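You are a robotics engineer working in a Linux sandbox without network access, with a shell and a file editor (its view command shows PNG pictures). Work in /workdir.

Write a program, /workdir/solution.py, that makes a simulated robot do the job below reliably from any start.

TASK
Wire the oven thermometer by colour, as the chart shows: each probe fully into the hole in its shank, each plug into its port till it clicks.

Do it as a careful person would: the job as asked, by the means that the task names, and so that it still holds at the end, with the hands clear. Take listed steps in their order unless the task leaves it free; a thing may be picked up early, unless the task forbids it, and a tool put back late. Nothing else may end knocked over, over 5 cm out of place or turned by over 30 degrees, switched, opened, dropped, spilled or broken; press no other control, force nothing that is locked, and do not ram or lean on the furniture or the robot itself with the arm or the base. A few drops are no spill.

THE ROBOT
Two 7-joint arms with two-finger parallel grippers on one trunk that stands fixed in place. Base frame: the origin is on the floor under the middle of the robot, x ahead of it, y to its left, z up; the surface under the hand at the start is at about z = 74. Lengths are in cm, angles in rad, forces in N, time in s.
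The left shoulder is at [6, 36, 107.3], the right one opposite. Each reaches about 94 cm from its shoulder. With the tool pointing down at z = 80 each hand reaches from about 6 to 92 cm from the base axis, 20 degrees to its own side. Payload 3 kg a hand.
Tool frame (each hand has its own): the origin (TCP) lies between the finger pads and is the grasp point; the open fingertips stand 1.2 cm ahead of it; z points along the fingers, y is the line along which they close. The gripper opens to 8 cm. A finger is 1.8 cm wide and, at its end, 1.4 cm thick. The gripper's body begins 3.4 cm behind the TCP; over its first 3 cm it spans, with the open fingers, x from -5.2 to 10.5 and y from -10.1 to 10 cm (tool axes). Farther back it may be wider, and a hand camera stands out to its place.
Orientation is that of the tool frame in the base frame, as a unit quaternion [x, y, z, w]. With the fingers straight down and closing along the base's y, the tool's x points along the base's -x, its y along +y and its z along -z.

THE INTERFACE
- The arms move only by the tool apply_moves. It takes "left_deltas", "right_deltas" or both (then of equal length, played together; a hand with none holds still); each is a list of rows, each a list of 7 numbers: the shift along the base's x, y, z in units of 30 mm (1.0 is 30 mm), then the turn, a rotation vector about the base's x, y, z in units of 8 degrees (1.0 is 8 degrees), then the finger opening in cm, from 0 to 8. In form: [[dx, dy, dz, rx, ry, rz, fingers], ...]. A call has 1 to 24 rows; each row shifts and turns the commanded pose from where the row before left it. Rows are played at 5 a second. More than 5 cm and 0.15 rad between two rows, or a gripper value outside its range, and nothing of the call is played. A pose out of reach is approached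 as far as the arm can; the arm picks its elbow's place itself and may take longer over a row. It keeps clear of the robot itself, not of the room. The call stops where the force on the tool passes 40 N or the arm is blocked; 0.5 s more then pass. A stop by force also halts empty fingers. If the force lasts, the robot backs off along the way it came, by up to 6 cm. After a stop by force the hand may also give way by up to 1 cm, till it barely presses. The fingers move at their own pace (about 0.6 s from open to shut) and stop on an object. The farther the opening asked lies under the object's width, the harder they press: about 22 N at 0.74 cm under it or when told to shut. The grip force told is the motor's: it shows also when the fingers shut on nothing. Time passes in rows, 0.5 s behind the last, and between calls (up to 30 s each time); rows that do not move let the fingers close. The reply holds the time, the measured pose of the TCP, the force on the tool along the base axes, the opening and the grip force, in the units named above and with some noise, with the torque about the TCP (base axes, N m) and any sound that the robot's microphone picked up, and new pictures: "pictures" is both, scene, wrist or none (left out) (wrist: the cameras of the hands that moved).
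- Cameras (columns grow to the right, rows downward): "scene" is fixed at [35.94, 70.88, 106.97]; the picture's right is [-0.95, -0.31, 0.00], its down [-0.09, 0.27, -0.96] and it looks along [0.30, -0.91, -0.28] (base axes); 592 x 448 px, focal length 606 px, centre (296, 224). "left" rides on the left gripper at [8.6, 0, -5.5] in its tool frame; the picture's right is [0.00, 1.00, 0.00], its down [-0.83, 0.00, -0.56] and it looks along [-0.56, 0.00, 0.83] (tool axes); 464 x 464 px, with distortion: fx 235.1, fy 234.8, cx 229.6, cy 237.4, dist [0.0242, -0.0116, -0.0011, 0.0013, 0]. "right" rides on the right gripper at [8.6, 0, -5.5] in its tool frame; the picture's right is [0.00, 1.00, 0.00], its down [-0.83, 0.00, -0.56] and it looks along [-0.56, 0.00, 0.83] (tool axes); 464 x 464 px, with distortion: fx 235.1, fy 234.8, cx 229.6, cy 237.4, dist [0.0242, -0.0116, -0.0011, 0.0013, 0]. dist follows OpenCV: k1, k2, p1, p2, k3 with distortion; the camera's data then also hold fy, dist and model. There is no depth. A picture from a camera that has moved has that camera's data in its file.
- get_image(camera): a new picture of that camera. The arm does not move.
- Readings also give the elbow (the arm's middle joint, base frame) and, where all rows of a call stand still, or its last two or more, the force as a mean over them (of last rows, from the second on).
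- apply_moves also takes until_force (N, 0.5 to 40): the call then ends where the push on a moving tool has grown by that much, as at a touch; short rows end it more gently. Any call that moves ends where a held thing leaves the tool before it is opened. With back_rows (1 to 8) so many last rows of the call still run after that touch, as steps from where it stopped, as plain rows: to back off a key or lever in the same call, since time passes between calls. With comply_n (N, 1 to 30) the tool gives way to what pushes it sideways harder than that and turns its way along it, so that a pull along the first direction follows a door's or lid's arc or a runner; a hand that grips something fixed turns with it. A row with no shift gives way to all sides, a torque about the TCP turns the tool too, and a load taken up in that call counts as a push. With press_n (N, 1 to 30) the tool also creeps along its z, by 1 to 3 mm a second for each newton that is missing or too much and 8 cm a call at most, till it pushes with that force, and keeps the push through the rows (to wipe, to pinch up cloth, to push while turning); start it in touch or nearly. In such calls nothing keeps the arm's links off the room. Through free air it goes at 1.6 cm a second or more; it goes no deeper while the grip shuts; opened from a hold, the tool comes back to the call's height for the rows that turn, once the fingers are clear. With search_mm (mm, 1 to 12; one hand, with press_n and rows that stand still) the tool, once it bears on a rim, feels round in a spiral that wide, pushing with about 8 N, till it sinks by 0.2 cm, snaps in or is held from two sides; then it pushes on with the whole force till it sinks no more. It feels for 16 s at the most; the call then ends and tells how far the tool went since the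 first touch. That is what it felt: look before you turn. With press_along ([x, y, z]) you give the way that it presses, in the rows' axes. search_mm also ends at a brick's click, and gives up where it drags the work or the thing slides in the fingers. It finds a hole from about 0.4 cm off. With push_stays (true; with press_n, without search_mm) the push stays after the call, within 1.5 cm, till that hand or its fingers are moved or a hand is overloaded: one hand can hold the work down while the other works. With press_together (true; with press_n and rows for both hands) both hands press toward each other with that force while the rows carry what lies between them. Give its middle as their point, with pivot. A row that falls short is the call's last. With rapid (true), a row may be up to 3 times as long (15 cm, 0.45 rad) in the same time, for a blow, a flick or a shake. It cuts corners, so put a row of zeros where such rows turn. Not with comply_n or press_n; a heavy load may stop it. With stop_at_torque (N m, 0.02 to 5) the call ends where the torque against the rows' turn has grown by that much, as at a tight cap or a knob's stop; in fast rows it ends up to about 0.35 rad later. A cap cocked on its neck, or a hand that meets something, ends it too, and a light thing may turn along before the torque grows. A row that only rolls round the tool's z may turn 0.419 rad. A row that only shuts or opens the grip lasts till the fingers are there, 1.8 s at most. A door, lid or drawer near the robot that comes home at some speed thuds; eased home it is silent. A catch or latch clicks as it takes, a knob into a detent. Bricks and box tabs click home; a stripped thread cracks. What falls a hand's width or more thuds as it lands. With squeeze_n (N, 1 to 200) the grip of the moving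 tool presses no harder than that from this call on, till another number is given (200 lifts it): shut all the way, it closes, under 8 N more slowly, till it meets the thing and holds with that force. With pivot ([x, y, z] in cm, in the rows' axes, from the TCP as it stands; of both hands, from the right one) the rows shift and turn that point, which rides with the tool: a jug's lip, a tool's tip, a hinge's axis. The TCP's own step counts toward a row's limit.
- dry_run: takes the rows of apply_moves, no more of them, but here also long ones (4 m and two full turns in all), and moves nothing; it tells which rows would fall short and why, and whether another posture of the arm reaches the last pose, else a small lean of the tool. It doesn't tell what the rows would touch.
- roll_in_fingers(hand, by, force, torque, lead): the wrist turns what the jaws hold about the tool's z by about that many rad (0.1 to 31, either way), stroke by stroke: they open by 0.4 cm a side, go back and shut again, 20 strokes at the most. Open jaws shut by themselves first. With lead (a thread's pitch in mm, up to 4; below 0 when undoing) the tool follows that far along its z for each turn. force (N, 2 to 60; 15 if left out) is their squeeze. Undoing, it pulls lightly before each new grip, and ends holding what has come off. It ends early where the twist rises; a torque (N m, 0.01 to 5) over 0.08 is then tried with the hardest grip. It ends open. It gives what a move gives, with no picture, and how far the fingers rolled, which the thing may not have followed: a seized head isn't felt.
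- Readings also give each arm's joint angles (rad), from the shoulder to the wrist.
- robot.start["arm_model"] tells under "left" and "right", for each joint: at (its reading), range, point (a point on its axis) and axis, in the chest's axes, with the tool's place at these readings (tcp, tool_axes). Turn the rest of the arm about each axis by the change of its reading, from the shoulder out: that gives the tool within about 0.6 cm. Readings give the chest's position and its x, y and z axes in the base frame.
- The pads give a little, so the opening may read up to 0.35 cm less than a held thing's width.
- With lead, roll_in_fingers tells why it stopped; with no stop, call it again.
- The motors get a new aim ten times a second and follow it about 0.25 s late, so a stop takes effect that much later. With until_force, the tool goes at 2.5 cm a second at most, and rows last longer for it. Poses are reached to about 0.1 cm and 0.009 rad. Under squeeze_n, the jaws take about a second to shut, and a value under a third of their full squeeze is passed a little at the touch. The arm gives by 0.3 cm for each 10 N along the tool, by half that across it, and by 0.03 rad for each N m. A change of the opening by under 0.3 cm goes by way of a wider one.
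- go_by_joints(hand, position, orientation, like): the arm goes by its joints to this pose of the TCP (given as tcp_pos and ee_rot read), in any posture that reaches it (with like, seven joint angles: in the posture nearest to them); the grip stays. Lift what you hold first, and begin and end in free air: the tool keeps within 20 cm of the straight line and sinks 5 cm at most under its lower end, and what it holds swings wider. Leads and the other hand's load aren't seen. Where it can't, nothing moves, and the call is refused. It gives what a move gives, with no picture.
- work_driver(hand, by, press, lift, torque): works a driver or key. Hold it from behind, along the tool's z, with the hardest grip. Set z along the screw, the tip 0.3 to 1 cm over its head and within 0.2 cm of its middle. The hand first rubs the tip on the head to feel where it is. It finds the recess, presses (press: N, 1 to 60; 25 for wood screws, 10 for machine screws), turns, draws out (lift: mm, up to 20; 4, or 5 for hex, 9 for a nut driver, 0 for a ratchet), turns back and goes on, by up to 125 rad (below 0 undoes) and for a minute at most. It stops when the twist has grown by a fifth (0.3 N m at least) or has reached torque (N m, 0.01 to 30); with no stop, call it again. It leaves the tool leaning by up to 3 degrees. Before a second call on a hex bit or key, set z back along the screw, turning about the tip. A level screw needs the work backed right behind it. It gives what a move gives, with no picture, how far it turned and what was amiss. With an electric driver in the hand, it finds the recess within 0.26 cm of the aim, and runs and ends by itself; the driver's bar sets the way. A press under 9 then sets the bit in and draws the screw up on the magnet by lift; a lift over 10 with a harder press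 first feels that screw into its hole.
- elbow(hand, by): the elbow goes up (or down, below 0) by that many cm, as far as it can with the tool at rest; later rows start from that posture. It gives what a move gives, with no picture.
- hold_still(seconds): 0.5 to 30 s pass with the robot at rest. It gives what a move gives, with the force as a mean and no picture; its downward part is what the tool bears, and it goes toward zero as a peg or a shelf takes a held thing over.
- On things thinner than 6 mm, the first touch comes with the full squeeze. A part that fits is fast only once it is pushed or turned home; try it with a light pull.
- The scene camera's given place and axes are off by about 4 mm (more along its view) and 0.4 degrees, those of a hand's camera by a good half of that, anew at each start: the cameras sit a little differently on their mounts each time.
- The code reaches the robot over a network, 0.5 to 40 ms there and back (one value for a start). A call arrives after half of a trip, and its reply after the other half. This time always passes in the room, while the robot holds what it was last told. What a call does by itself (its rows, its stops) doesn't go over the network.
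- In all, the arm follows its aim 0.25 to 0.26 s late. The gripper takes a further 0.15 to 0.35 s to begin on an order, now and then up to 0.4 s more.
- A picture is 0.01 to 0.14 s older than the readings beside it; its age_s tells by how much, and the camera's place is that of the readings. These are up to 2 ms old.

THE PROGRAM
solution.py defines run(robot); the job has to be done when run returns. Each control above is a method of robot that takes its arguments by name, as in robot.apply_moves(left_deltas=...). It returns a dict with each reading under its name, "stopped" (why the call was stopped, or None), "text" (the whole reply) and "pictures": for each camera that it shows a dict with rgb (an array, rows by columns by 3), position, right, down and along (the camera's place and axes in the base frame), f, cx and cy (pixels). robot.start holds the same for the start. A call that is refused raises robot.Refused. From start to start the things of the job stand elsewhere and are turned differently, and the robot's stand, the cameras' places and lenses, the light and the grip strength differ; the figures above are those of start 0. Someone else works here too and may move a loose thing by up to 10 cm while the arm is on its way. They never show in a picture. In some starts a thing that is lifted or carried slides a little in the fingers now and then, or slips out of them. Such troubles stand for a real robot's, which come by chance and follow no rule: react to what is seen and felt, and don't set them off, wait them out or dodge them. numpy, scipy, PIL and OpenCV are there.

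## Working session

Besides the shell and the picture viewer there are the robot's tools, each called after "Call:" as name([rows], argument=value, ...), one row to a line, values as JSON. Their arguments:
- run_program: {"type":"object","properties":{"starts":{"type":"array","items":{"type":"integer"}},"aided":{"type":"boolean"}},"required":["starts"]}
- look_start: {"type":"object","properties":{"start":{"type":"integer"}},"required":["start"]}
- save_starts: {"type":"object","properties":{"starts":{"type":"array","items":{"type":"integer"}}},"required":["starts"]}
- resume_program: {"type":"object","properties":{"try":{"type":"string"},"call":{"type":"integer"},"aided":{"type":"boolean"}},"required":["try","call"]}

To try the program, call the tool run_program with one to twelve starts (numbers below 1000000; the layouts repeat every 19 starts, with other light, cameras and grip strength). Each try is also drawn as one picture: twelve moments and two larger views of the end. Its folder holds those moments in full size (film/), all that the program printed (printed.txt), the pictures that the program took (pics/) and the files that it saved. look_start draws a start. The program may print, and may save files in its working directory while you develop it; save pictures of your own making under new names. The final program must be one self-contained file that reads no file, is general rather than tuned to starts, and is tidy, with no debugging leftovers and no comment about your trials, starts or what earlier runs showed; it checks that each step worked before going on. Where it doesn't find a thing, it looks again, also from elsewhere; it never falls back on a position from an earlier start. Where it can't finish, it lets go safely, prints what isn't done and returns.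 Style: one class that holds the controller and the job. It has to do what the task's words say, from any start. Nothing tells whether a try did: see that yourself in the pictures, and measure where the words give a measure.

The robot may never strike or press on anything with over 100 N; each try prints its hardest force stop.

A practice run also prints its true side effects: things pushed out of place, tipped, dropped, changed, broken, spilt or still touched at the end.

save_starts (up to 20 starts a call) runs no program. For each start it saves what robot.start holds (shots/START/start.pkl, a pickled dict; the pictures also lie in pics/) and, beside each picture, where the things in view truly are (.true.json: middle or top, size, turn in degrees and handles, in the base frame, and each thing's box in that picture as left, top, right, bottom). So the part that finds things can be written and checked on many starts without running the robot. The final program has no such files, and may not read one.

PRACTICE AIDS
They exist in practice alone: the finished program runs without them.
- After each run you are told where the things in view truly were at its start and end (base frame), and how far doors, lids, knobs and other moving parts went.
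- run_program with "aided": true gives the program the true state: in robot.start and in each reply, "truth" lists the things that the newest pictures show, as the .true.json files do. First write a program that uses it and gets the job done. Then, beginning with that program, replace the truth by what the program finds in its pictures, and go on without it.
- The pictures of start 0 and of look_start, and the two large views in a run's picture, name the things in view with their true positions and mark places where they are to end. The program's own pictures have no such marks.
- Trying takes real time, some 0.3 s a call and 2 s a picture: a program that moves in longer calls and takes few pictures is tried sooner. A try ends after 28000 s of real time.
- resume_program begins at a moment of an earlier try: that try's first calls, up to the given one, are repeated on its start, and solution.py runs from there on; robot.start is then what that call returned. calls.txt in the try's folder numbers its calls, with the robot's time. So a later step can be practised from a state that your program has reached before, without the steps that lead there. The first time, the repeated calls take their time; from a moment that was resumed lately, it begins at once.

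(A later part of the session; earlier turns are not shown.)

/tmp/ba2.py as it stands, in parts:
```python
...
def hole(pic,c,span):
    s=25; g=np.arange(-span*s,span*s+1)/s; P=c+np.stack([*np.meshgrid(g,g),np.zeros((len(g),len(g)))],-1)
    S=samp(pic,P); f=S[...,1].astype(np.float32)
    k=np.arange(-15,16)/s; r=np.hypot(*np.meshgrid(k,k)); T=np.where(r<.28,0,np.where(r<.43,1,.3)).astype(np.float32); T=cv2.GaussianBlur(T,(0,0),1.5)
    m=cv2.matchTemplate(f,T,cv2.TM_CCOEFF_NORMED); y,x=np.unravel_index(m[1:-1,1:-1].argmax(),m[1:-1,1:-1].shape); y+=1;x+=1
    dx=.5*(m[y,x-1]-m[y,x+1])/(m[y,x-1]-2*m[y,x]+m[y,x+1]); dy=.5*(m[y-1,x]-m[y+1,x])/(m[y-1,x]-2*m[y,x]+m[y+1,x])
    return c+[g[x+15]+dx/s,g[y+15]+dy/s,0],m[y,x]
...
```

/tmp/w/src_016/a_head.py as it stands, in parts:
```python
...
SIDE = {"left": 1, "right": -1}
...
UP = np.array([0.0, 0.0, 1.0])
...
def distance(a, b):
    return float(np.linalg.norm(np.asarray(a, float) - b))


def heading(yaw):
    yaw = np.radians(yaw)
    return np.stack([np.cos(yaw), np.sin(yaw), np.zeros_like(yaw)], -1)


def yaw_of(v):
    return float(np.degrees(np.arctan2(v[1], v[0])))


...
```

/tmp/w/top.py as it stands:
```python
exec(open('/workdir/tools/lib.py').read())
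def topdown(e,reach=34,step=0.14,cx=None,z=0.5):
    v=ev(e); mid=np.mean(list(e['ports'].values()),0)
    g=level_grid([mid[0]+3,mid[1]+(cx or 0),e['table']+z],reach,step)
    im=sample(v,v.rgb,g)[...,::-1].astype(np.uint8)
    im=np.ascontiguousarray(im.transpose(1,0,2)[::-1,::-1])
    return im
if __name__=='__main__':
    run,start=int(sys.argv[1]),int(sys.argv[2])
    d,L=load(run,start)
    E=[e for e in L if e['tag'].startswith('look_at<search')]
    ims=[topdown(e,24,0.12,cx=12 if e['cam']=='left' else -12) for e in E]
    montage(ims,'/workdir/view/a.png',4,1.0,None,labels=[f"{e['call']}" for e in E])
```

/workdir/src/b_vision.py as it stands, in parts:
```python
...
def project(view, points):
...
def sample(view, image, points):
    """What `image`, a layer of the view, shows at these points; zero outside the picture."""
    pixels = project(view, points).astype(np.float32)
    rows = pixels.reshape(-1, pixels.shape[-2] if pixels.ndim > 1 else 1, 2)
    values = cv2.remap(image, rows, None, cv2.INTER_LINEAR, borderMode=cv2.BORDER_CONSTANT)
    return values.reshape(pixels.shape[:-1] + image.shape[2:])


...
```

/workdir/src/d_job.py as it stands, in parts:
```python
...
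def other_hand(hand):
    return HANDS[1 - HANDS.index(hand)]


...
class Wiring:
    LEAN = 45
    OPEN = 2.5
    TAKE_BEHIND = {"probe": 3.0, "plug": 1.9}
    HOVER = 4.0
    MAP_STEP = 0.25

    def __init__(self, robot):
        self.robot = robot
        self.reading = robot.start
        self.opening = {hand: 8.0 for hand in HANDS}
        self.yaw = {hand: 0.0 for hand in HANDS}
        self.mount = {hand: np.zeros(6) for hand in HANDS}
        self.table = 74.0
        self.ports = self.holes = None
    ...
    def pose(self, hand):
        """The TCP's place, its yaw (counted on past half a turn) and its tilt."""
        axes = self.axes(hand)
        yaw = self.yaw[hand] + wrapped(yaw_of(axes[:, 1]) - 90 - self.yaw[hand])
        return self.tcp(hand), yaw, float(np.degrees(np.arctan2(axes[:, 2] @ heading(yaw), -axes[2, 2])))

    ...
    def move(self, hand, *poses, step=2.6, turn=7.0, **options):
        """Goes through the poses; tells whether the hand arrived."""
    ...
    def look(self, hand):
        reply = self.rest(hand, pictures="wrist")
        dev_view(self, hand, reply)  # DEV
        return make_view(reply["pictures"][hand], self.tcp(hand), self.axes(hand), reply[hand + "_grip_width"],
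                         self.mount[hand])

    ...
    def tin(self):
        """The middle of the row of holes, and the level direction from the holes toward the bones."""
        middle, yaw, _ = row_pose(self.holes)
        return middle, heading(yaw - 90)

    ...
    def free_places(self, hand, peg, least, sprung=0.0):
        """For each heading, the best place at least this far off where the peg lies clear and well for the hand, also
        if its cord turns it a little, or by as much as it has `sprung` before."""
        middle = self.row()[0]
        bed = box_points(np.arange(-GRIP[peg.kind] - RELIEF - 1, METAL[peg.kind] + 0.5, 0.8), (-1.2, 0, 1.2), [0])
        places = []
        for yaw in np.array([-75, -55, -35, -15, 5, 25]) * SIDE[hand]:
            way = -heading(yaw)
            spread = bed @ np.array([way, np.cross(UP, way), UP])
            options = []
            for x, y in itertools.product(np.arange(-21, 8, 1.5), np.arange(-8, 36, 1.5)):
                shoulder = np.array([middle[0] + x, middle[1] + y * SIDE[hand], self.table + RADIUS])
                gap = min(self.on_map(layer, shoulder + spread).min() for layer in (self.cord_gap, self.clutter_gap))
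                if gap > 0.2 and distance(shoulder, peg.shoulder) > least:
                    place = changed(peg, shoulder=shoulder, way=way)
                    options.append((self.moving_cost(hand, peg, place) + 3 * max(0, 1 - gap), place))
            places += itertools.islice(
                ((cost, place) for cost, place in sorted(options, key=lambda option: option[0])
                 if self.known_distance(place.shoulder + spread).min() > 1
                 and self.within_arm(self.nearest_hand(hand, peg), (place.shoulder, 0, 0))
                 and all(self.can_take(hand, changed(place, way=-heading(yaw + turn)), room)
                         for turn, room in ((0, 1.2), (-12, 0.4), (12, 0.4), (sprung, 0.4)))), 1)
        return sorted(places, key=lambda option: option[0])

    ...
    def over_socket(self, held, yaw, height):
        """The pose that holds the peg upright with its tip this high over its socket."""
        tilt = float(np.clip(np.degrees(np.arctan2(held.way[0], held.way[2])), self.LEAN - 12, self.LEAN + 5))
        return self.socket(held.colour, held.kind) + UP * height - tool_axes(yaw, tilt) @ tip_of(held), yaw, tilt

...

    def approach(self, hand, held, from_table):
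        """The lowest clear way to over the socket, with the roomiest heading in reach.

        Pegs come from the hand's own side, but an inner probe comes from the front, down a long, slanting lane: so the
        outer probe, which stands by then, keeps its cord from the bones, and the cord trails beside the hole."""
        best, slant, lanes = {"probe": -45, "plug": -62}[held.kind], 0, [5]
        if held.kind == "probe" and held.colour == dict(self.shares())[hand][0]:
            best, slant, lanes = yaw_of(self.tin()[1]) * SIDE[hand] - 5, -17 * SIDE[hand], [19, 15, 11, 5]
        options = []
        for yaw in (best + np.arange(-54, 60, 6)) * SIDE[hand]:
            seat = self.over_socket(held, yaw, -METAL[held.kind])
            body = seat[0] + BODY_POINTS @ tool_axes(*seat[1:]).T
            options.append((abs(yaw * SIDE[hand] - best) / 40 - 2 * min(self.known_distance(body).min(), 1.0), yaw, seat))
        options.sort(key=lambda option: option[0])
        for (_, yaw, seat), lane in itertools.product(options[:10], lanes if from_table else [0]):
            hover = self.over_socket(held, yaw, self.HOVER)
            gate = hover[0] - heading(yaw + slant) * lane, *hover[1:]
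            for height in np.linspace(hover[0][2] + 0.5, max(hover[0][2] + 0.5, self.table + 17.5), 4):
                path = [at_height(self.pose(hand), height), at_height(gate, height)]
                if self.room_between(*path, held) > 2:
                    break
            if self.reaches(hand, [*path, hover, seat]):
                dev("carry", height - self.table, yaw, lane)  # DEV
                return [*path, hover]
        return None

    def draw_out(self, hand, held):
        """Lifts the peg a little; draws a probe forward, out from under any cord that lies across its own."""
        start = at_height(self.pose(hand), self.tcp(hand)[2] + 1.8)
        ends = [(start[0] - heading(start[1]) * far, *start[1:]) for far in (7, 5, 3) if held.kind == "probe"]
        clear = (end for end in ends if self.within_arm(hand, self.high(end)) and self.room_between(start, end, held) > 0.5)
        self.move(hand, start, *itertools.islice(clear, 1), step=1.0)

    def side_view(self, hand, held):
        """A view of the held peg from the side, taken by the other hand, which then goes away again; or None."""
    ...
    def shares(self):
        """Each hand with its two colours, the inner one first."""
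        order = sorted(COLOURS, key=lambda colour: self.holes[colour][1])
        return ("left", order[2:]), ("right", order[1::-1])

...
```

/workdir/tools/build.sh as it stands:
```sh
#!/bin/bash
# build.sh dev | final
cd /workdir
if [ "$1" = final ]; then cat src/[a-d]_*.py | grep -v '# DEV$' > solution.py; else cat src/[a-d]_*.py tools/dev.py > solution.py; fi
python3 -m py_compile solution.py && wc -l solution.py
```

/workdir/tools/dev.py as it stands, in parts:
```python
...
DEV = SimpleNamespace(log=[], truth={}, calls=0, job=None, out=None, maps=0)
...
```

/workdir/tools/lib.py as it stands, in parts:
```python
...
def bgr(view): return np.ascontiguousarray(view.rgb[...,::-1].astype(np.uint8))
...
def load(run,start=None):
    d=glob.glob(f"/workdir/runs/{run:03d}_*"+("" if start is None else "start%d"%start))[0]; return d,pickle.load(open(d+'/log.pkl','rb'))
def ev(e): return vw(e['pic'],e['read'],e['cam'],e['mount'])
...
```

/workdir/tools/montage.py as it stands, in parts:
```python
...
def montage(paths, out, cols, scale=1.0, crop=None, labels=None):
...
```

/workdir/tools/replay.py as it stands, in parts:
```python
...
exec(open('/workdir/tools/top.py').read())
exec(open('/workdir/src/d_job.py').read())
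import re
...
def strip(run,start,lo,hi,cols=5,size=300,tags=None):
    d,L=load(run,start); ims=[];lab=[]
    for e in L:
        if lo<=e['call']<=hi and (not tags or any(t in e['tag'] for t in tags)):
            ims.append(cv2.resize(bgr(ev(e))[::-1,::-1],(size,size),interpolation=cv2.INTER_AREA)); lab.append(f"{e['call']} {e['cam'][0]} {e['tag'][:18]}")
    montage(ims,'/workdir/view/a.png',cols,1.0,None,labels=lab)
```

View /workdir/view/a.png

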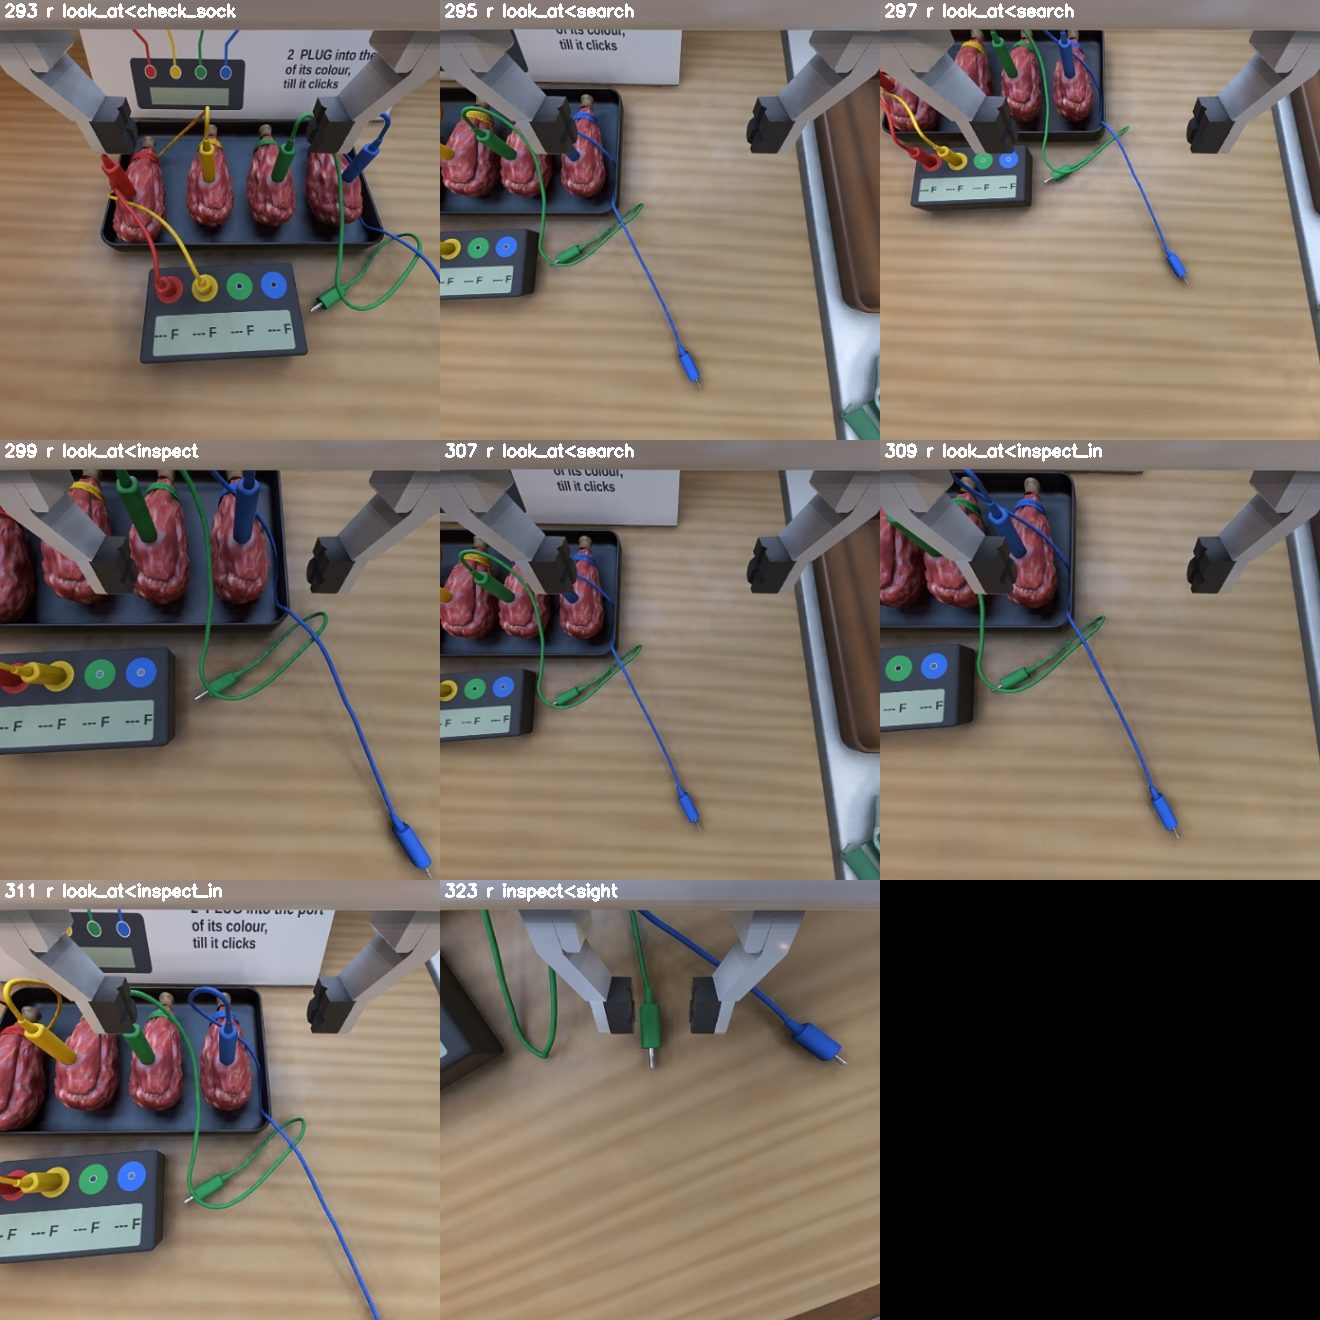

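```bash
cd /workdir && cat tools/top.py tools/lib.py | head -60; python3 - <<'E'
exec(open('/workdir/tools/replay.py').read())
ims=[];lab=[]
def crop(e,p,half=5,size=330):
    v=ev(e); c=project(v,np.array(p)); r=int(half*v.focal[0]/distance(v.eye,p))
    im=bgr(v); im=cv2.copyMakeBorder(im,300,300,300,300,0); x,y=(c+300).round().astype(int)
    return cv2.resize(im[y-r:y+r,x-r:x+r][::-1,::-1],(size,size),interpolation=cv2.INTER_CUBIC)
for s,col,lo,hi in((32,'red',45,90),(20,'yellow',74,112)):
    d,L=load(17,s)
    for e in L:
        if lo<=e['call']<=hi or (s==20 and e['call'] in(177,288,291)) or (s==32 and e['call'] in(212,374,377)):
            p=e['holes'][col]; v=ev(e)
            if sample(v,v.seen,p[None])[0]>0.5 and distance(v.eye,p)<40:
                ims.append(crop(e,p+UP*1.5)); lab.append(f"s{s} {e['call']} {e['cam'][0]} {e['tag'][:14]}")
print(lab)
montage(ims[:16],'/workdir/view/a.png',4,1.0,None,labels=lab[:16])
E
```

```text
exec(open('/workdir/tools/lib.py').read())
def topdown(e,reach=34,step=0.14,cy=0,z=0.5,cx=3):
    v=ev(e); mid=np.mean(list(e['ports'].values()),0)
    g=level_grid([mid[0]+cx,mid[1]+cy,e['table']+z],reach,step)
    im=sample(v,v.rgb,g)[...,::-1].astype(np.uint8)
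    return np.ascontiguousarray(im.transpose(1,0,2)[::-1,::-1])
if __name__=='__main__':
    # top.py N_SEATED RUN [RUN..]: first search view with that many seated
    n=int(sys.argv[1]); ims=[];lab=[]
    for run in map(int,sys.argv[2:]):
        for d in sorted(glob.glob(f'/workdir/runs/{run:03d}_*')):
            L=pickle.load(open(d+'/log.pkl','rb'))
            E=[e for e in L if e['tag'].startswith('look_at<search') and len(e['seated'])==n]
            if E: e=E[0]; ims.append(topdown(e,22,0.17,cy=12 if e['cam']=='left' else -12,cx=4)); lab.append(d.split('/')[-1])
    montage(ims,'/workdir/view/a.png',6,1.0,None,labels=lab)
import sys,os,pickle,json,glob,time
import numpy as np, cv2
np.set_printoptions(precision=2,suppress=True,linewidth=200)
exec('\n'.join(open(f).read() for f in sorted(glob.glob('/workdir/src/[a-c]_*.py'))))
sys.path.insert(0,'/workdir/tools')
from montage import montage
def vw(pic,read,h,mount=np.zeros(6)):
    return make_view(pic,np.array(read[h+'_tcp_pos']),Rotation.from_quat(read[h+'_ee_rot']).as_matrix(),read[h+'_grip_width'],mount)
def start_views(n):
    S=pickle.load(open(f'/workdir/shots/{n}/start.pkl','rb')); T={}
    for f in glob.glob(f'/workdir/shots/{n}/pics/*.true.json'):
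        for t in json.load(open(f))['things']: T[t['name']]=t
    return {h:vw(S['pictures'][h],S,h) for h in HANDS},T
def draw_peg(im,view,peg,col=(255,255,255),s=1):
    a,b,c=[tuple(np.round(project(view,peg.shoulder+peg.way*k)*s).astype(int)) for k in (METAL[peg.kind],0,-GRIP[peg.kind])]
    cv2.line(im,a,b,(255,0,255),1); cv2.line(im,b,c,col,1); cv2.putText(im,f'{peg.kind[:2]}{peg.rating:.2f}',(c[0]+4,c[1]),0,.4,col,1)
def bgr(view): return np.ascontiguousarray(view.rgb[...,::-1].astype(np.uint8))
def dev(*a): print(*a)
def load(run,start=None):
    d=glob.glob(f"/workdir/runs/{run:03d}_*"+("" if start is None else "start%d"%start))[0]; return d,pickle.load(open(d+'/log.pkl','rb'))
def ev(e): return vw(e['pic'],e['read'],e['cam'],e['mount'])
def at(L,call): return min(L,key=lambda e:abs(e['call']-call))
def show(items,cols=4,scale=1.0,crop=None):
    E=[]
    for run,start,calls in items:
        d,L=load(run,start); E+=[(start,at(L,c)) for c in calls]
    montage([e['pic']['rgb'][...,::-1].copy() for _,e in E],'/workdir/view/a.png',cols,scale,crop,labels=[f"s{s} {e['call']} {e['tag']}" for s,e in E])
['s32 53 l set_in<connect', 's32 56 r side_view<set_', 's32 66 l set_in<connect', 's32 69 r side_view<set_', 's32 374 r look_at<review', 's32 377 l look_at<review', 's20 78 l set_in<connect', 's20 81 r side_view<set_', 's20 86 l set_in<connect', 's20 89 r side_view<set_', 's20 108 r look_at<check_', 's20 110 r look_at<search', 's20 288 r look_at<review', 's20 291 l look_at<review']
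```

View /workdir/view/a.png

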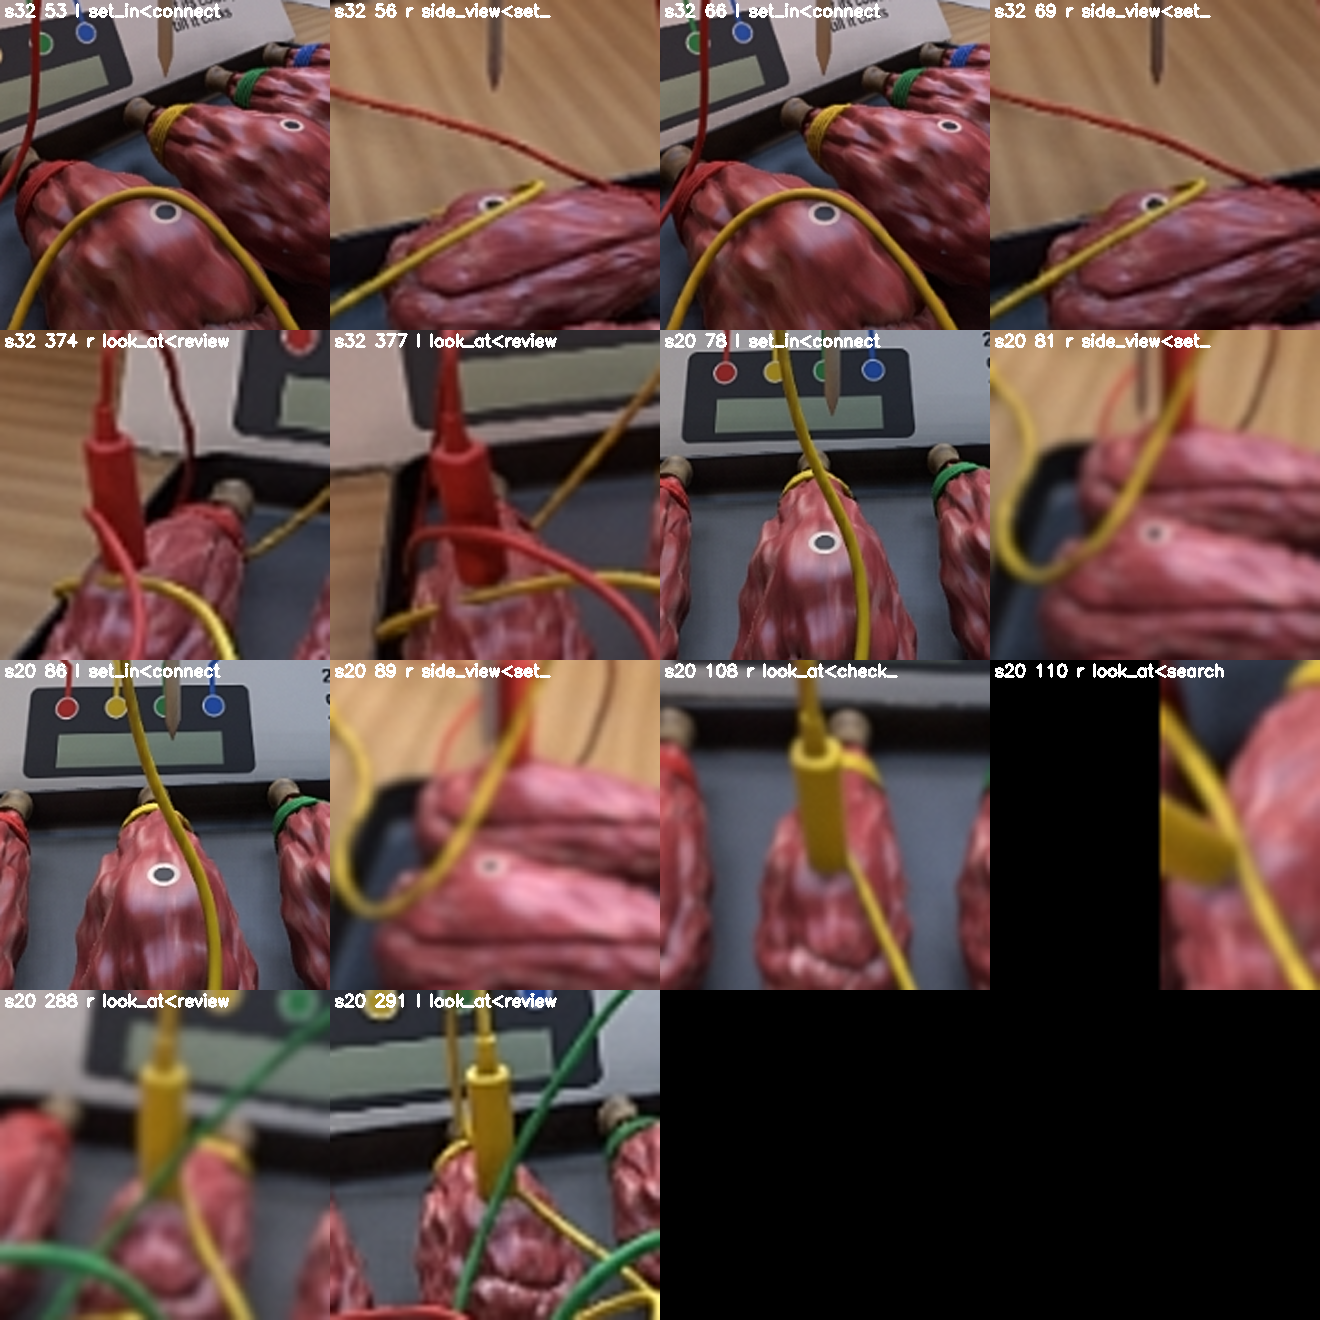

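```bash
cd /workdir && ls runs/008_start3 runs/017_start32 | head -30; cat > tools/crops.py <<'E'
exec(open('/workdir/tools/replay.py').read())
def crop(e,p,half=5,size=330):
    v=ev(e); c=project(v,np.array(p)); r=int(half*v.focal[0]/distance(v.eye,p))
    im=bgr(v); im=cv2.copyMakeBorder(im,400,400,400,400,0); x,y=(c+400).round().astype(int)
    return cv2.resize(im[y-r:y+r,x-r:x+r][::-1,::-1],(size,size),interpolation=cv2.INTER_CUBIC)
def hovers(run):
    for d in sorted(glob.glob(f'/workdir/runs/{run:03d}_*')):
        L=pickle.load(open(d+'/log.pkl','rb'))
        for i,e in enumerate(L):
            if e['tag'].startswith('set_in') and len(e['seated'])<4 and i+1<len(L) and 'watch' in L[i+1]:
                yield int(d.split('start')[-1]),e,L[i+1],L[i+1]['watch']
E
python3 - <<'E'
exec(open('/workdir/tools/crops.py').read())
ims=[];lab=[]
for s,e,w,peg in hovers(17):
    if peg.colour in('yellow','green'):
        ims.append(crop(e,e['holes'][peg.colour]+UP*1.0,6,215)); lab.append(f"s{s} {e['call']} {peg.colour[0]}")
montage(ims,'/workdir/view/a.png',7,1.0,None,labels=lab)
E
```

```text
runs/008_start3:
calls.txt
dev.txt
film
film.png
log.pkl
map_030.jpg
map_056.jpg
map_090.jpg
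map_128.jpg
map_157.jpg
map_170.jpg
map_250.jpg
map_280.jpg
map_314.jpg
pics
printed.txt
solution.py

runs/017_start32:
calls.txt
dev.txt
film
film.png
log.pkl
map_029.jpg
map_085.jpg
map_127.jpg
map_170.jpg
map_216.jpg
```

View /workdir/view/a.png

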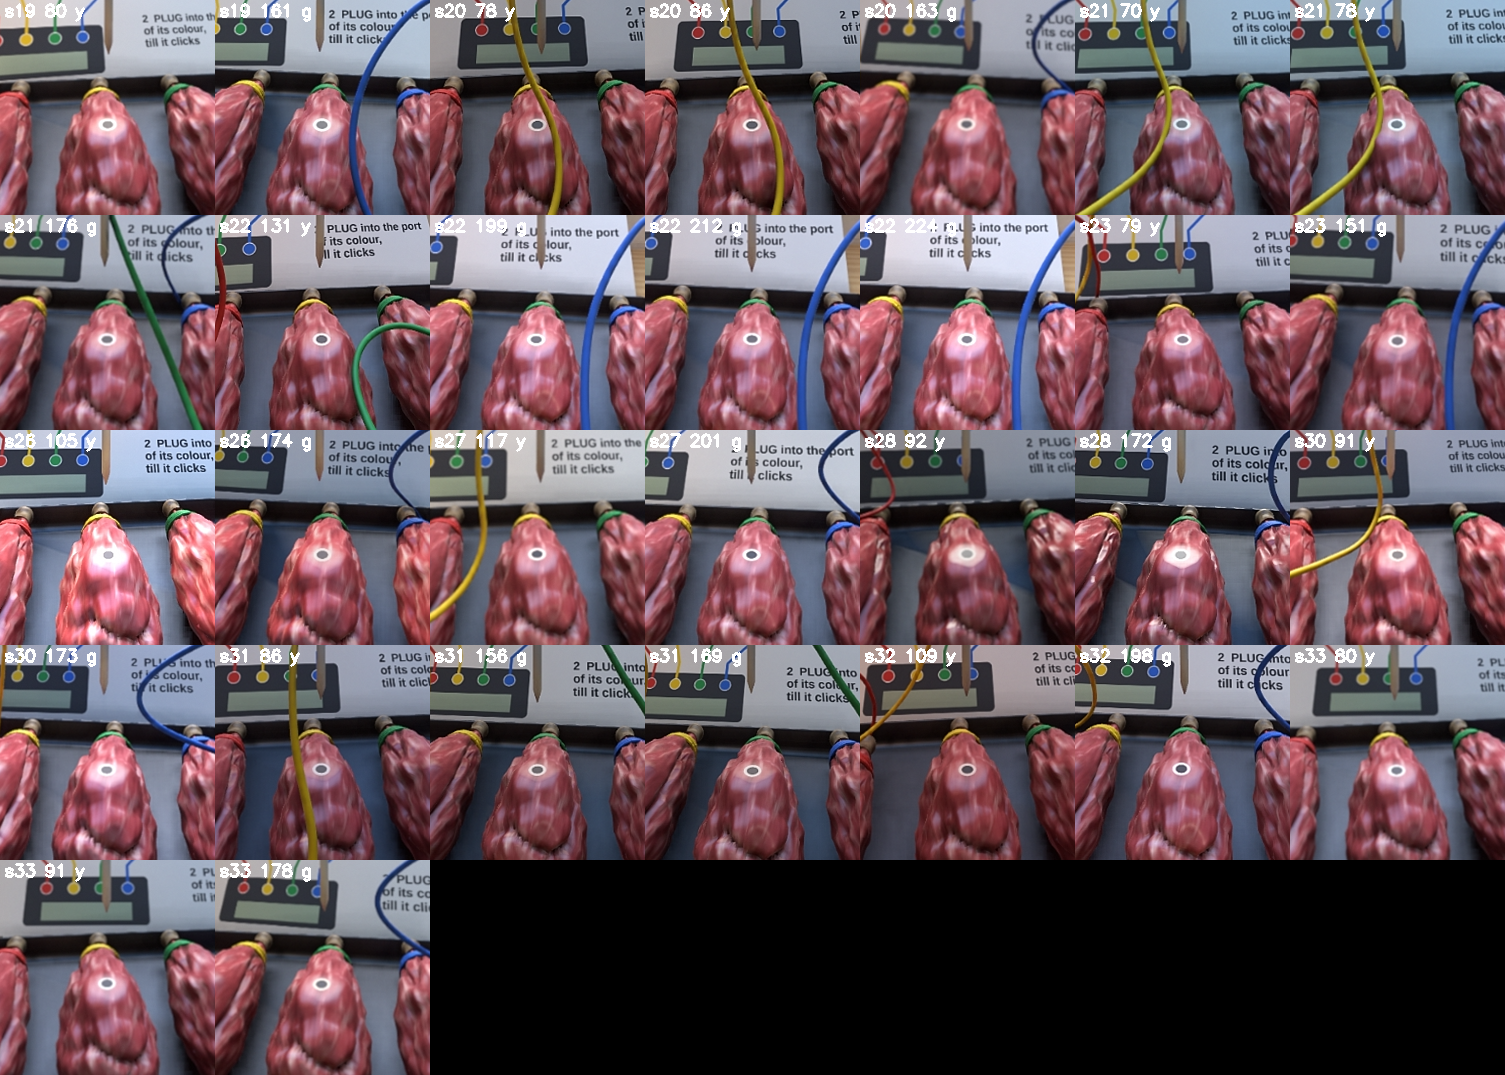

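```bash
cd /workdir && sed -n 76,86p runs/017_start20/calls.txt | cut -c1-150; python3 tools/resume.py 17 20 82 'h="left"; y0=job.pose(h)[1]
def at(yaw, by=(0,0,0)):
    p=job.over_socket(held, yaw, job.HOVER); return (p[0]+np.array(by,float), p[1], p[2])
def shot(name):
    dev(name); job.look(h); DEV.log[-1]["tag"]=name
job.move(h, at(y0)); shot("base")
job.move(h, at(y0+30), step=1.0); shot("yaw+30")
job.move(h, at(y0), step=1.0); shot("back")
job.move(h, at(y0,(0,-7,0)), step=1.5); shot("right7")
job.move(h, at(y0), step=1.0); shot("back")
job.move(h, at(y0,(0,0,7)), at(y0-50,(-3,6,7)), step=1.5); shot("up-left")
job.move(h, at(y0-50,(-8,3,0)), at(y0,(-8,0,0)), at(y0), step=1.5); shot("back")
job.move(h, at(y0,(0,0,7)), at(y0,(0,-7,7)), at(y0,(0,-7,0)), step=1.5); shot("up-right-down")
job.move(h, at(y0), step=1.0); shot("back")
job.move(h, at(y0,(0,0,-3.4)), step=1.0); shot("low")' && python3 -m py_compile solution.py
```

```text
76 143.7 s apply_moves
77 145.8 s apply_moves
78 146.5 s apply_moves
79 146.6 s dry_run
80 150.3 s apply_moves
81 151.1 s apply_moves
82 155.0 s apply_moves
83 157.0 s apply_moves
84 157.1 s dry_run
85 159.4 s apply_moves
86 160.1 s apply_moves
1516 solution.py
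```

Call:
resume_program(try="017_start20", call=82, aided=true)

```text
start 20: the program ran to its end; ended at 185 s after 20 calls; force stops 0; side effects: yellow probe is still touched; picture: runs/018_start20/film.png
truly, at the start (base frame, cm): red probe lead middle [75.6, 33.9, 74.2]; red plug middle [61.8, 39.2, 74.6], turned 77.0 degrees; red probe middle [62.5, 34.9, 74.6], turned 77.0 degrees; yellow probe lead middle [78.1, 24.6, 74.2]; yellow plug middle [64.7, 29.6, 74.6], turned 67.0 degrees; yellow probe middle [64.7, 25.3, 74.6], turned 67.0 degrees; green probe lead middle [62.6, 2.4, 75.5]; green plug middle [51.7, -6.2, 74.6], turned 129.0 degrees; green probe middle [55.4, -8.3, 74.6], turned 129.0 degrees; blue probe lead middle [76.3, -16.8, 74.2]; blue plug middle [62.0, -20.3, 74.6], turned 111.0 degrees; blue probe middle [64.9, -23.5, 74.6], turned 111.0 degrees; blue-tied lamb shank middle [78.7, -3.6, 77.2], turned -1.0 degrees; green-tied lamb shank middle [78.8, 3.2, 77.2], turned -1.0 degrees; oven thermometer middle [62.7, 7.5, 75.6], turned -84.0 degrees; red-tied lamb shank middle [79.0, 16.8, 77.2], turned -1.0 degrees
truly, at the end (base frame, cm): red probe lead middle [73.9, 25.8, 78.0]; red plug middle [62.7, 41.0, 74.6], turned -126.0 degrees; red probe middle [75.9, 16.8, 80.6], turned 45.0 degrees; yellow probe lead middle [74.3, 16.1, 80.9]; yellow plug middle [64.3, 31.4, 74.7], turned -144.0 degrees; yellow probe middle [75.5, 10.0, 84.8], turned 84.0 degrees; green probe lead middle [62.6, 2.4, 75.5]; green plug middle [51.7, -6.2, 74.6], turned 129.0 degrees; green probe middle [55.4, -8.3, 74.6], turned 129.0 degrees; blue probe lead middle [76.3, -16.8, 74.2]; blue plug middle [62.0, -20.3,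 74.6], turned 111.0 degrees; blue probe middle [64.9, -23.5, 74.6], turned 111.0 degrees; yellow-tied lamb shank middle [78.9, 10.0, 77.2], turned -1.0 degrees; red-tied lamb shank middle [79.0, 16.8, 77.2], turned 0.0 degrees; green-tied lamb shank middle [78.8, 3.2, 77.2], turned -1.0 degrees; roasting tin middle [78.5, 6.5, 75.4], turned -91.0 degrees
```

```bash
cd /workdir && grep -v "^\[.*\] [a-z+-]*[0-9]*$" runs/018_start20/dev.txt | head; python3 - <<'E'
exec(open('/workdir/tools/replay.py').read())
strip(18,20,0,99,5,300)
E
```

```text
[20 185s] end cpu 0.83
```

View /workdir/view/a.png

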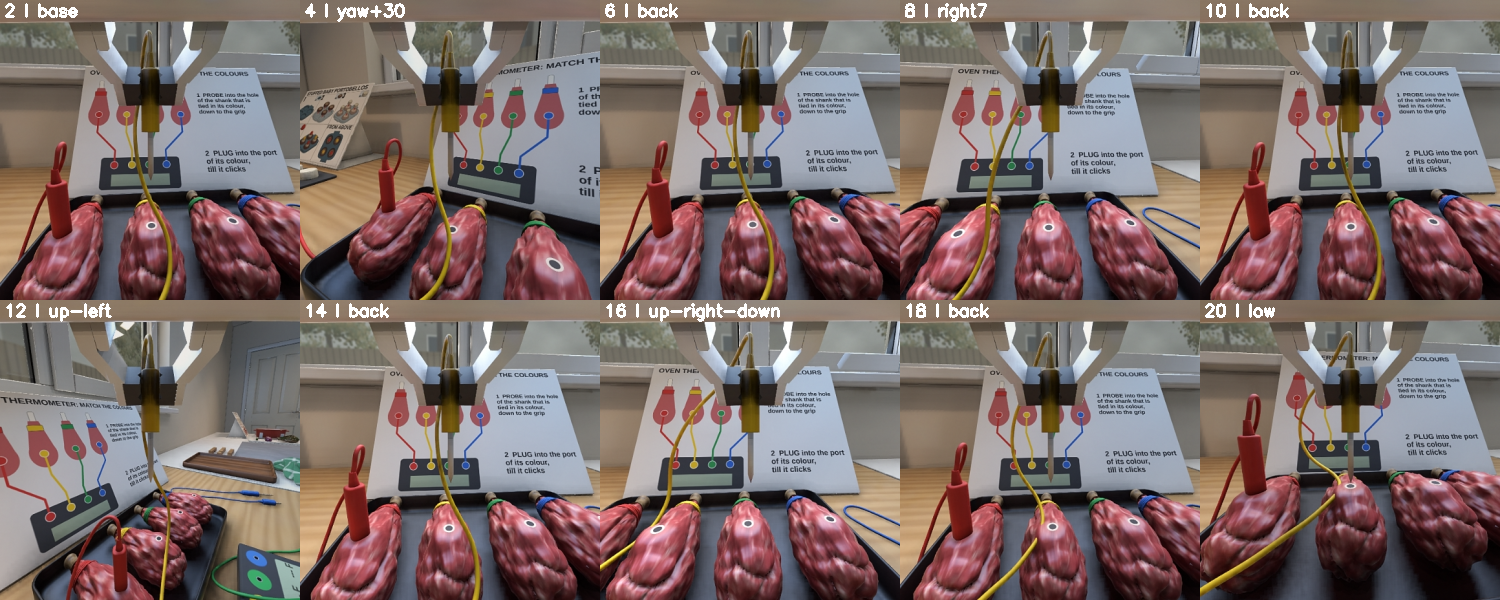

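```bash
cd /workdir; grep -n "swing" runs/017_start21/dev.txt; python3 tools/resume.py 17 21 74 'h="left"; y0=job.pose(h)[1]
def at(yaw, by=(0,0,0)):
    p=job.over_socket(held, yaw, job.HOVER); return (p[0]+np.array(by,float), p[1], p[2])
def shot(name):
    job.look(h); DEV.log[-1]["tag"]=name
job.move(h, at(y0,(0,0,-3.4)), step=1.0); shot("base low")
job.move(h, at(y0), step=1.0); shot("base")
job.move(h, at(y0,(0,4,0)), at(y0), step=1.2); shot("left4")
job.move(h, at(y0,(-5,3,0)), at(y0,(-5,8,0)), at(y0,(-5,3,0)), at(y0,(0,3,0)), at(y0), step=1.5); shot("front-left")
job.move(h, at(y0,(4,0,0)), at(y0,(4,4,0)), at(y0,(0,3,0)), at(y0), step=1.2); shot("beyond-left")
job.move(h, at(y0,(0,0,7)), at(y0,(0,-7,7)), at(y0,(0,-7,0)), at(y0), step=1.5); shot("tauten")
job.move(h, at(y0,(0,0,-3.4)), step=1.0); shot("low")
job.move(h, at(y0), at(y0,(0,-2,0)), at(y0,(0,-2,-3.6)), at(y0,(0,3.4,-3.6)), at(y0,(0,3.4,-2)), at(y0,(0,0,-3.4)), step=1.0); shot("low sweep")
job.move(h, at(y0), step=1.0); shot("hover")
job.move(h, at(y0,(0,-7,0)), at(y0), step=1.5); shot("right7")' && python3 -m py_compile solution.py
```

```text
23:[74 134s] swing
1516 solution.py
```

Call:
resume_program(try="017_start21", call=74, aided=true)

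```text
start 21: the program ran to its end; ended at 169 s after 20 calls; force stops 0; side effects: yellow probe is still touched; picture: runs/019_start21/film.png
truly, at the start (base frame, cm): red probe lead middle [56.5, 25.4, 74.5]; red plug middle [43.8, 31.5, 74.6], turned 64.0 degrees; red probe middle [43.5, 27.2, 74.6], turned 64.0 degrees; yellow probe lead middle [68.1, 36.1, 74.2]; yellow plug middle [54.2, 31.3, 74.6], turned 116.0 degrees; yellow probe middle [57.4, 28.4, 74.6], turned 116.0 degrees; green probe lead middle [56.6, -14.3, 74.2]; green plug middle [41.9, -15.2, 74.6], turned 101.0 degrees; green probe middle [44.2, -18.8, 74.6], turned 101.0 degrees; blue probe lead middle [68.4, -24.2, 74.2]; blue plug middle [54.9, -18.1, 74.6], turned 73.0 degrees; blue probe middle [55.3, -22.4, 74.6], turned 73.0 degrees; red-tied lamb shank middle [69.1, 15.5, 77.2], turned 1.0 degrees; yellow-tied lamb shank middle [69.2, 8.7, 77.2], turned 1.0 degrees; oven thermometer middle [54.5, 8.4, 75.6], turned -88.0 degrees; blue-tied lamb shank middle [69.5, -4.9, 77.2], turned 1.0 degrees
truly, at the end (base frame, cm): red probe lead middle [59.3, 17.7, 78.0]; red plug middle [43.3, 21.0, 74.6], turned 21.0 degrees; red probe middle [66.0, 15.5, 80.6], turned 45.0 degrees; yellow probe lead middle [65.8, 12.1, 82.5]; yellow plug middle [56.4, 27.2, 74.7], turned -159.0 degrees; yellow probe middle [66.0, 8.6, 88.2], turned 86.0 degrees; green probe lead middle [56.6, -14.3, 74.2]; green plug middle [41.9, -15.2, 74.6], turned 101.0 degrees; green probe middle [44.2, -18.8, 74.6], turned 101.0 degrees; blue probe lead middle [68.4, -24.2, 74.2]; blue plug middle [54.9, -18.1, 74.6], turned 73.0 degrees; blue probe middle [55.3, -22.4, 74.6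], turned 73.0 degrees; yellow-tied lamb shank middle [69.3, 8.7, 77.2], turned 1.0 degrees; green-tied lamb shank middle [69.4, 1.9, 77.2], turned 1.0 degrees; red-tied lamb shank middle [69.1, 15.6, 77.2], turned 1.0 degrees; roasting tin middle [69.0, 5.2, 75.4], turned -89.0 degrees
```

```bash
cd /workdir && python3 - <<'E'
exec(open('/workdir/tools/replay.py').read())
strip(19,21,0,99,5,300)
E
```

```text
(no output)
```

View /workdir/view/a.png

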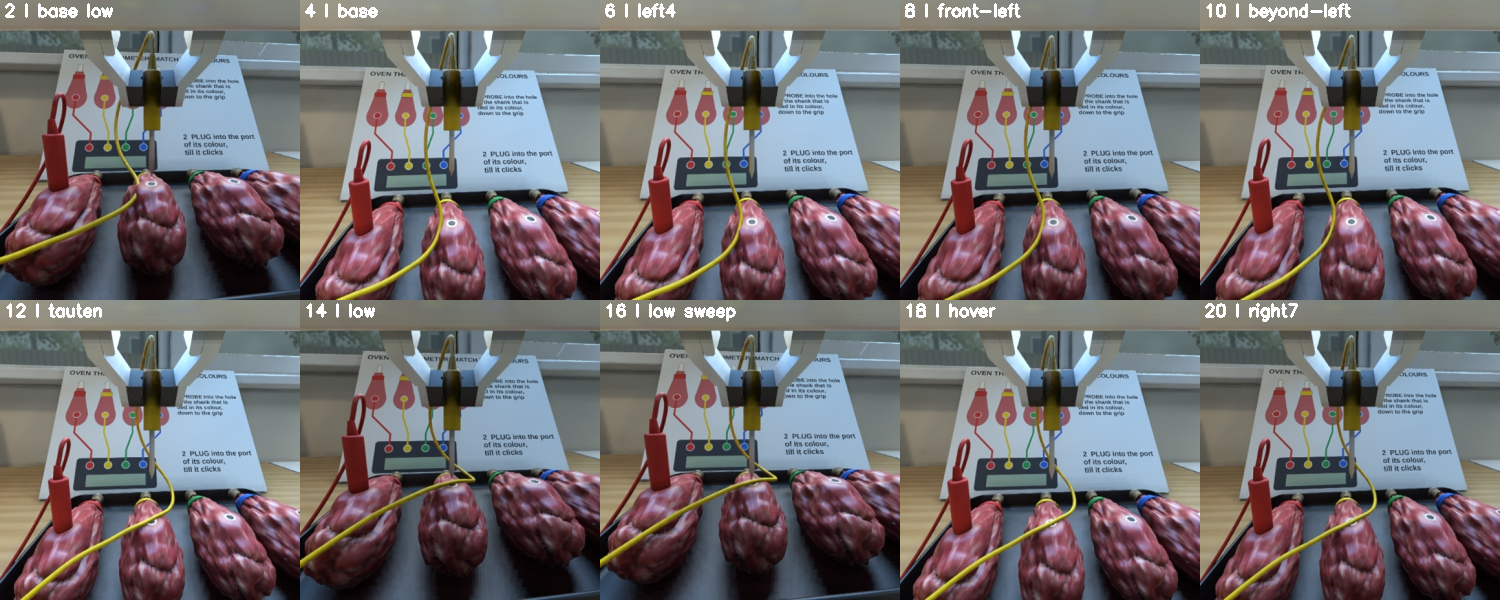

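```bash
cd /workdir && python3 - <<'E'
exec(open('/workdir/tools/crops.py').read())
ims=[];lab=[];seen=set()
for s,e,w,peg in hovers(17):
    if peg.colour in('yellow','green') and (s,peg.colour) not in seen:
        seen.add((s,peg.colour))
        T={t['name']:t for t in (w['truth'] or [])+(e['truth'] or [])}
        pl=e['lying'].get((peg.colour,'plug'))
        rel=(pl.shoulder-e['holes'][peg.colour])[:2].round(0) if pl else None
        ims.append(cv2.resize(bgr(ev(e))[::-1,::-1][:400],(250,216),interpolation=cv2.INTER_AREA)); lab.append(f"s{s} {peg.colour[0]} {rel}")
montage(ims,'/workdir/view/a.png',6,1.0,None,labels=lab)
E
```

```text
(no output)
```

View /workdir/view/a.png

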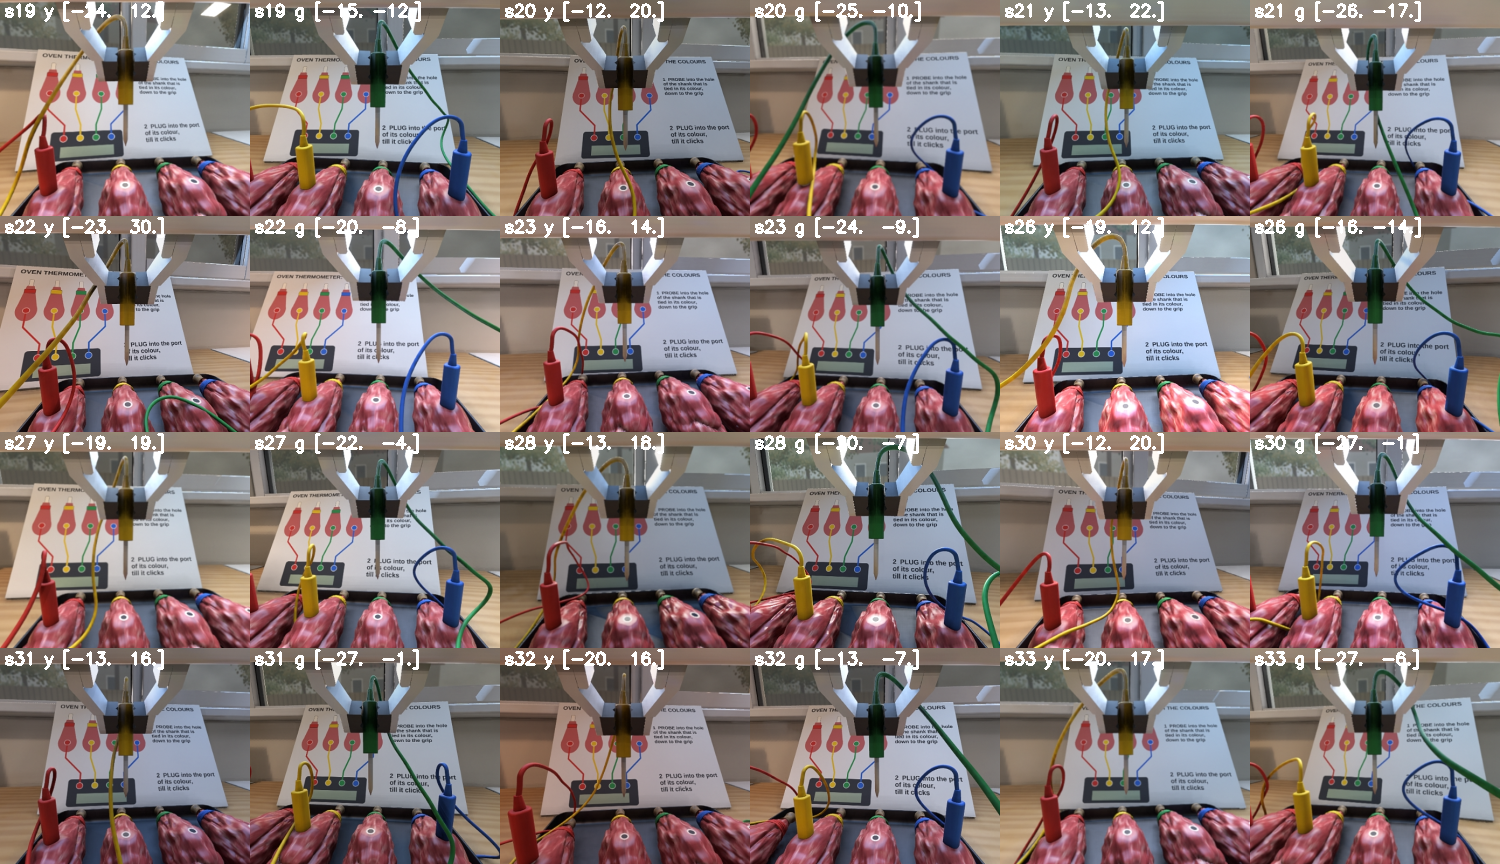

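```bash
cd /workdir && python3 - <<'E'
p='src/d_job.py'; s=open(p).read()
a=s.index('    def approach('); b=s.index('        options = []\n        for yaw in (best')
s=s[:a]+'''    def approach(self, hand, held, from_table):
        """The lowest clear way to over the socket, with the roomiest heading in reach.

        Pegs come from the hand's own side, but an inner probe comes from the front, down a long, slanting lane: so the
        outer probe, which stands by then, keeps its cord from the bones. As a cord arches the way the fingers point,
        they point outward where there is room for that, and it trails beside the hole."""
        best, course, lanes = {"probe": -45, "plug": -62}[held.kind], None, [5]
        inner = {one: colours[0] for one, colours in self.shares()}
        if held.kind == "probe" and held.colour == inner[hand]:
            ahead = yaw_of(self.tin()[1])
            best = ahead * SIDE[hand] + (-5 if (inner[other_hand(hand)], "probe") in self.seated else self.OUTWARD)
            course, lanes = ahead - 22 * SIDE[hand], [19, 15, 11, 5]
'''+s[b:]
s=s.replace("gate = hover[0] - heading(yaw + slant) * lane","gate = hover[0] - heading(yaw if course is None else course) * lane")
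s=s.replace("    HOVER = 4.0\n","    HOVER = 4.0\n    OUTWARD = 22\n")
open(p,'w').write(s)
E
grep -n "took\|carry" runs/017_start20/dev.txt | sed -n 3,4p;  grep -n "took\|carry" runs/017_start21/dev.txt | sed -n 3,4p; grep -n "took\|carry" runs/017_start31/dev.txt | sed -n 3,4p
cat > /tmp/w/t1.txt <<'E'
h="left"; job.draw_out(h, held); path=job.approach(h, held, True); job.move(h, *path, step=2.2); y0=job.pose(h)[1]
def at(yaw, by=(0,0,0)):
    p=job.over_socket(held, yaw, job.HOVER); return (p[0]+np.array(by,float), p[1], p[2])
def shot(name):
    job.look(h); DEV.log[-1]["tag"]=name
shot("hover"); job.side_view(h, held)
job.move(h, at(y0,(0,0,-3.4)), step=1.0); shot("low")
job.move(h, at(y0+14,(0,0,-3.4)), step=1.0); shot("low+14")
job.move(h, at(y0-27,(0,0,-3.4)), step=1.0); shot("low-27")
E
python3 tools/resume.py 17 20 73 "$(cat /tmp/w/t1.txt)"
```

```text
21:[73 136s] took 1.15 1.00 [ 1.42 -0.04  2.82] [ 0.71 -0.02  0.7 ] err[ 0.03 -0.07 -0.19] tilt90 yaw75.0
22:[75 138s] carry 17.03 -5.75 19
17:[65 115s] took 1.16 0.99 [1.42 0.02 2.66] [0.71 0.01 0.71] err[-0.01  0.02  0.03] tilt90 yaw116.0
18:[67 117s] carry 16.92 -4.29 19
24:[81 147s] took 1.13 0.99 [1.52 0.   2.83] [ 0.7  -0.    0.71] err[-0.05 -0.07 -0.08] tilt90 yaw95.0
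25:[83 150s] carry 17.12 -4.97 19
1521 solution.py
```

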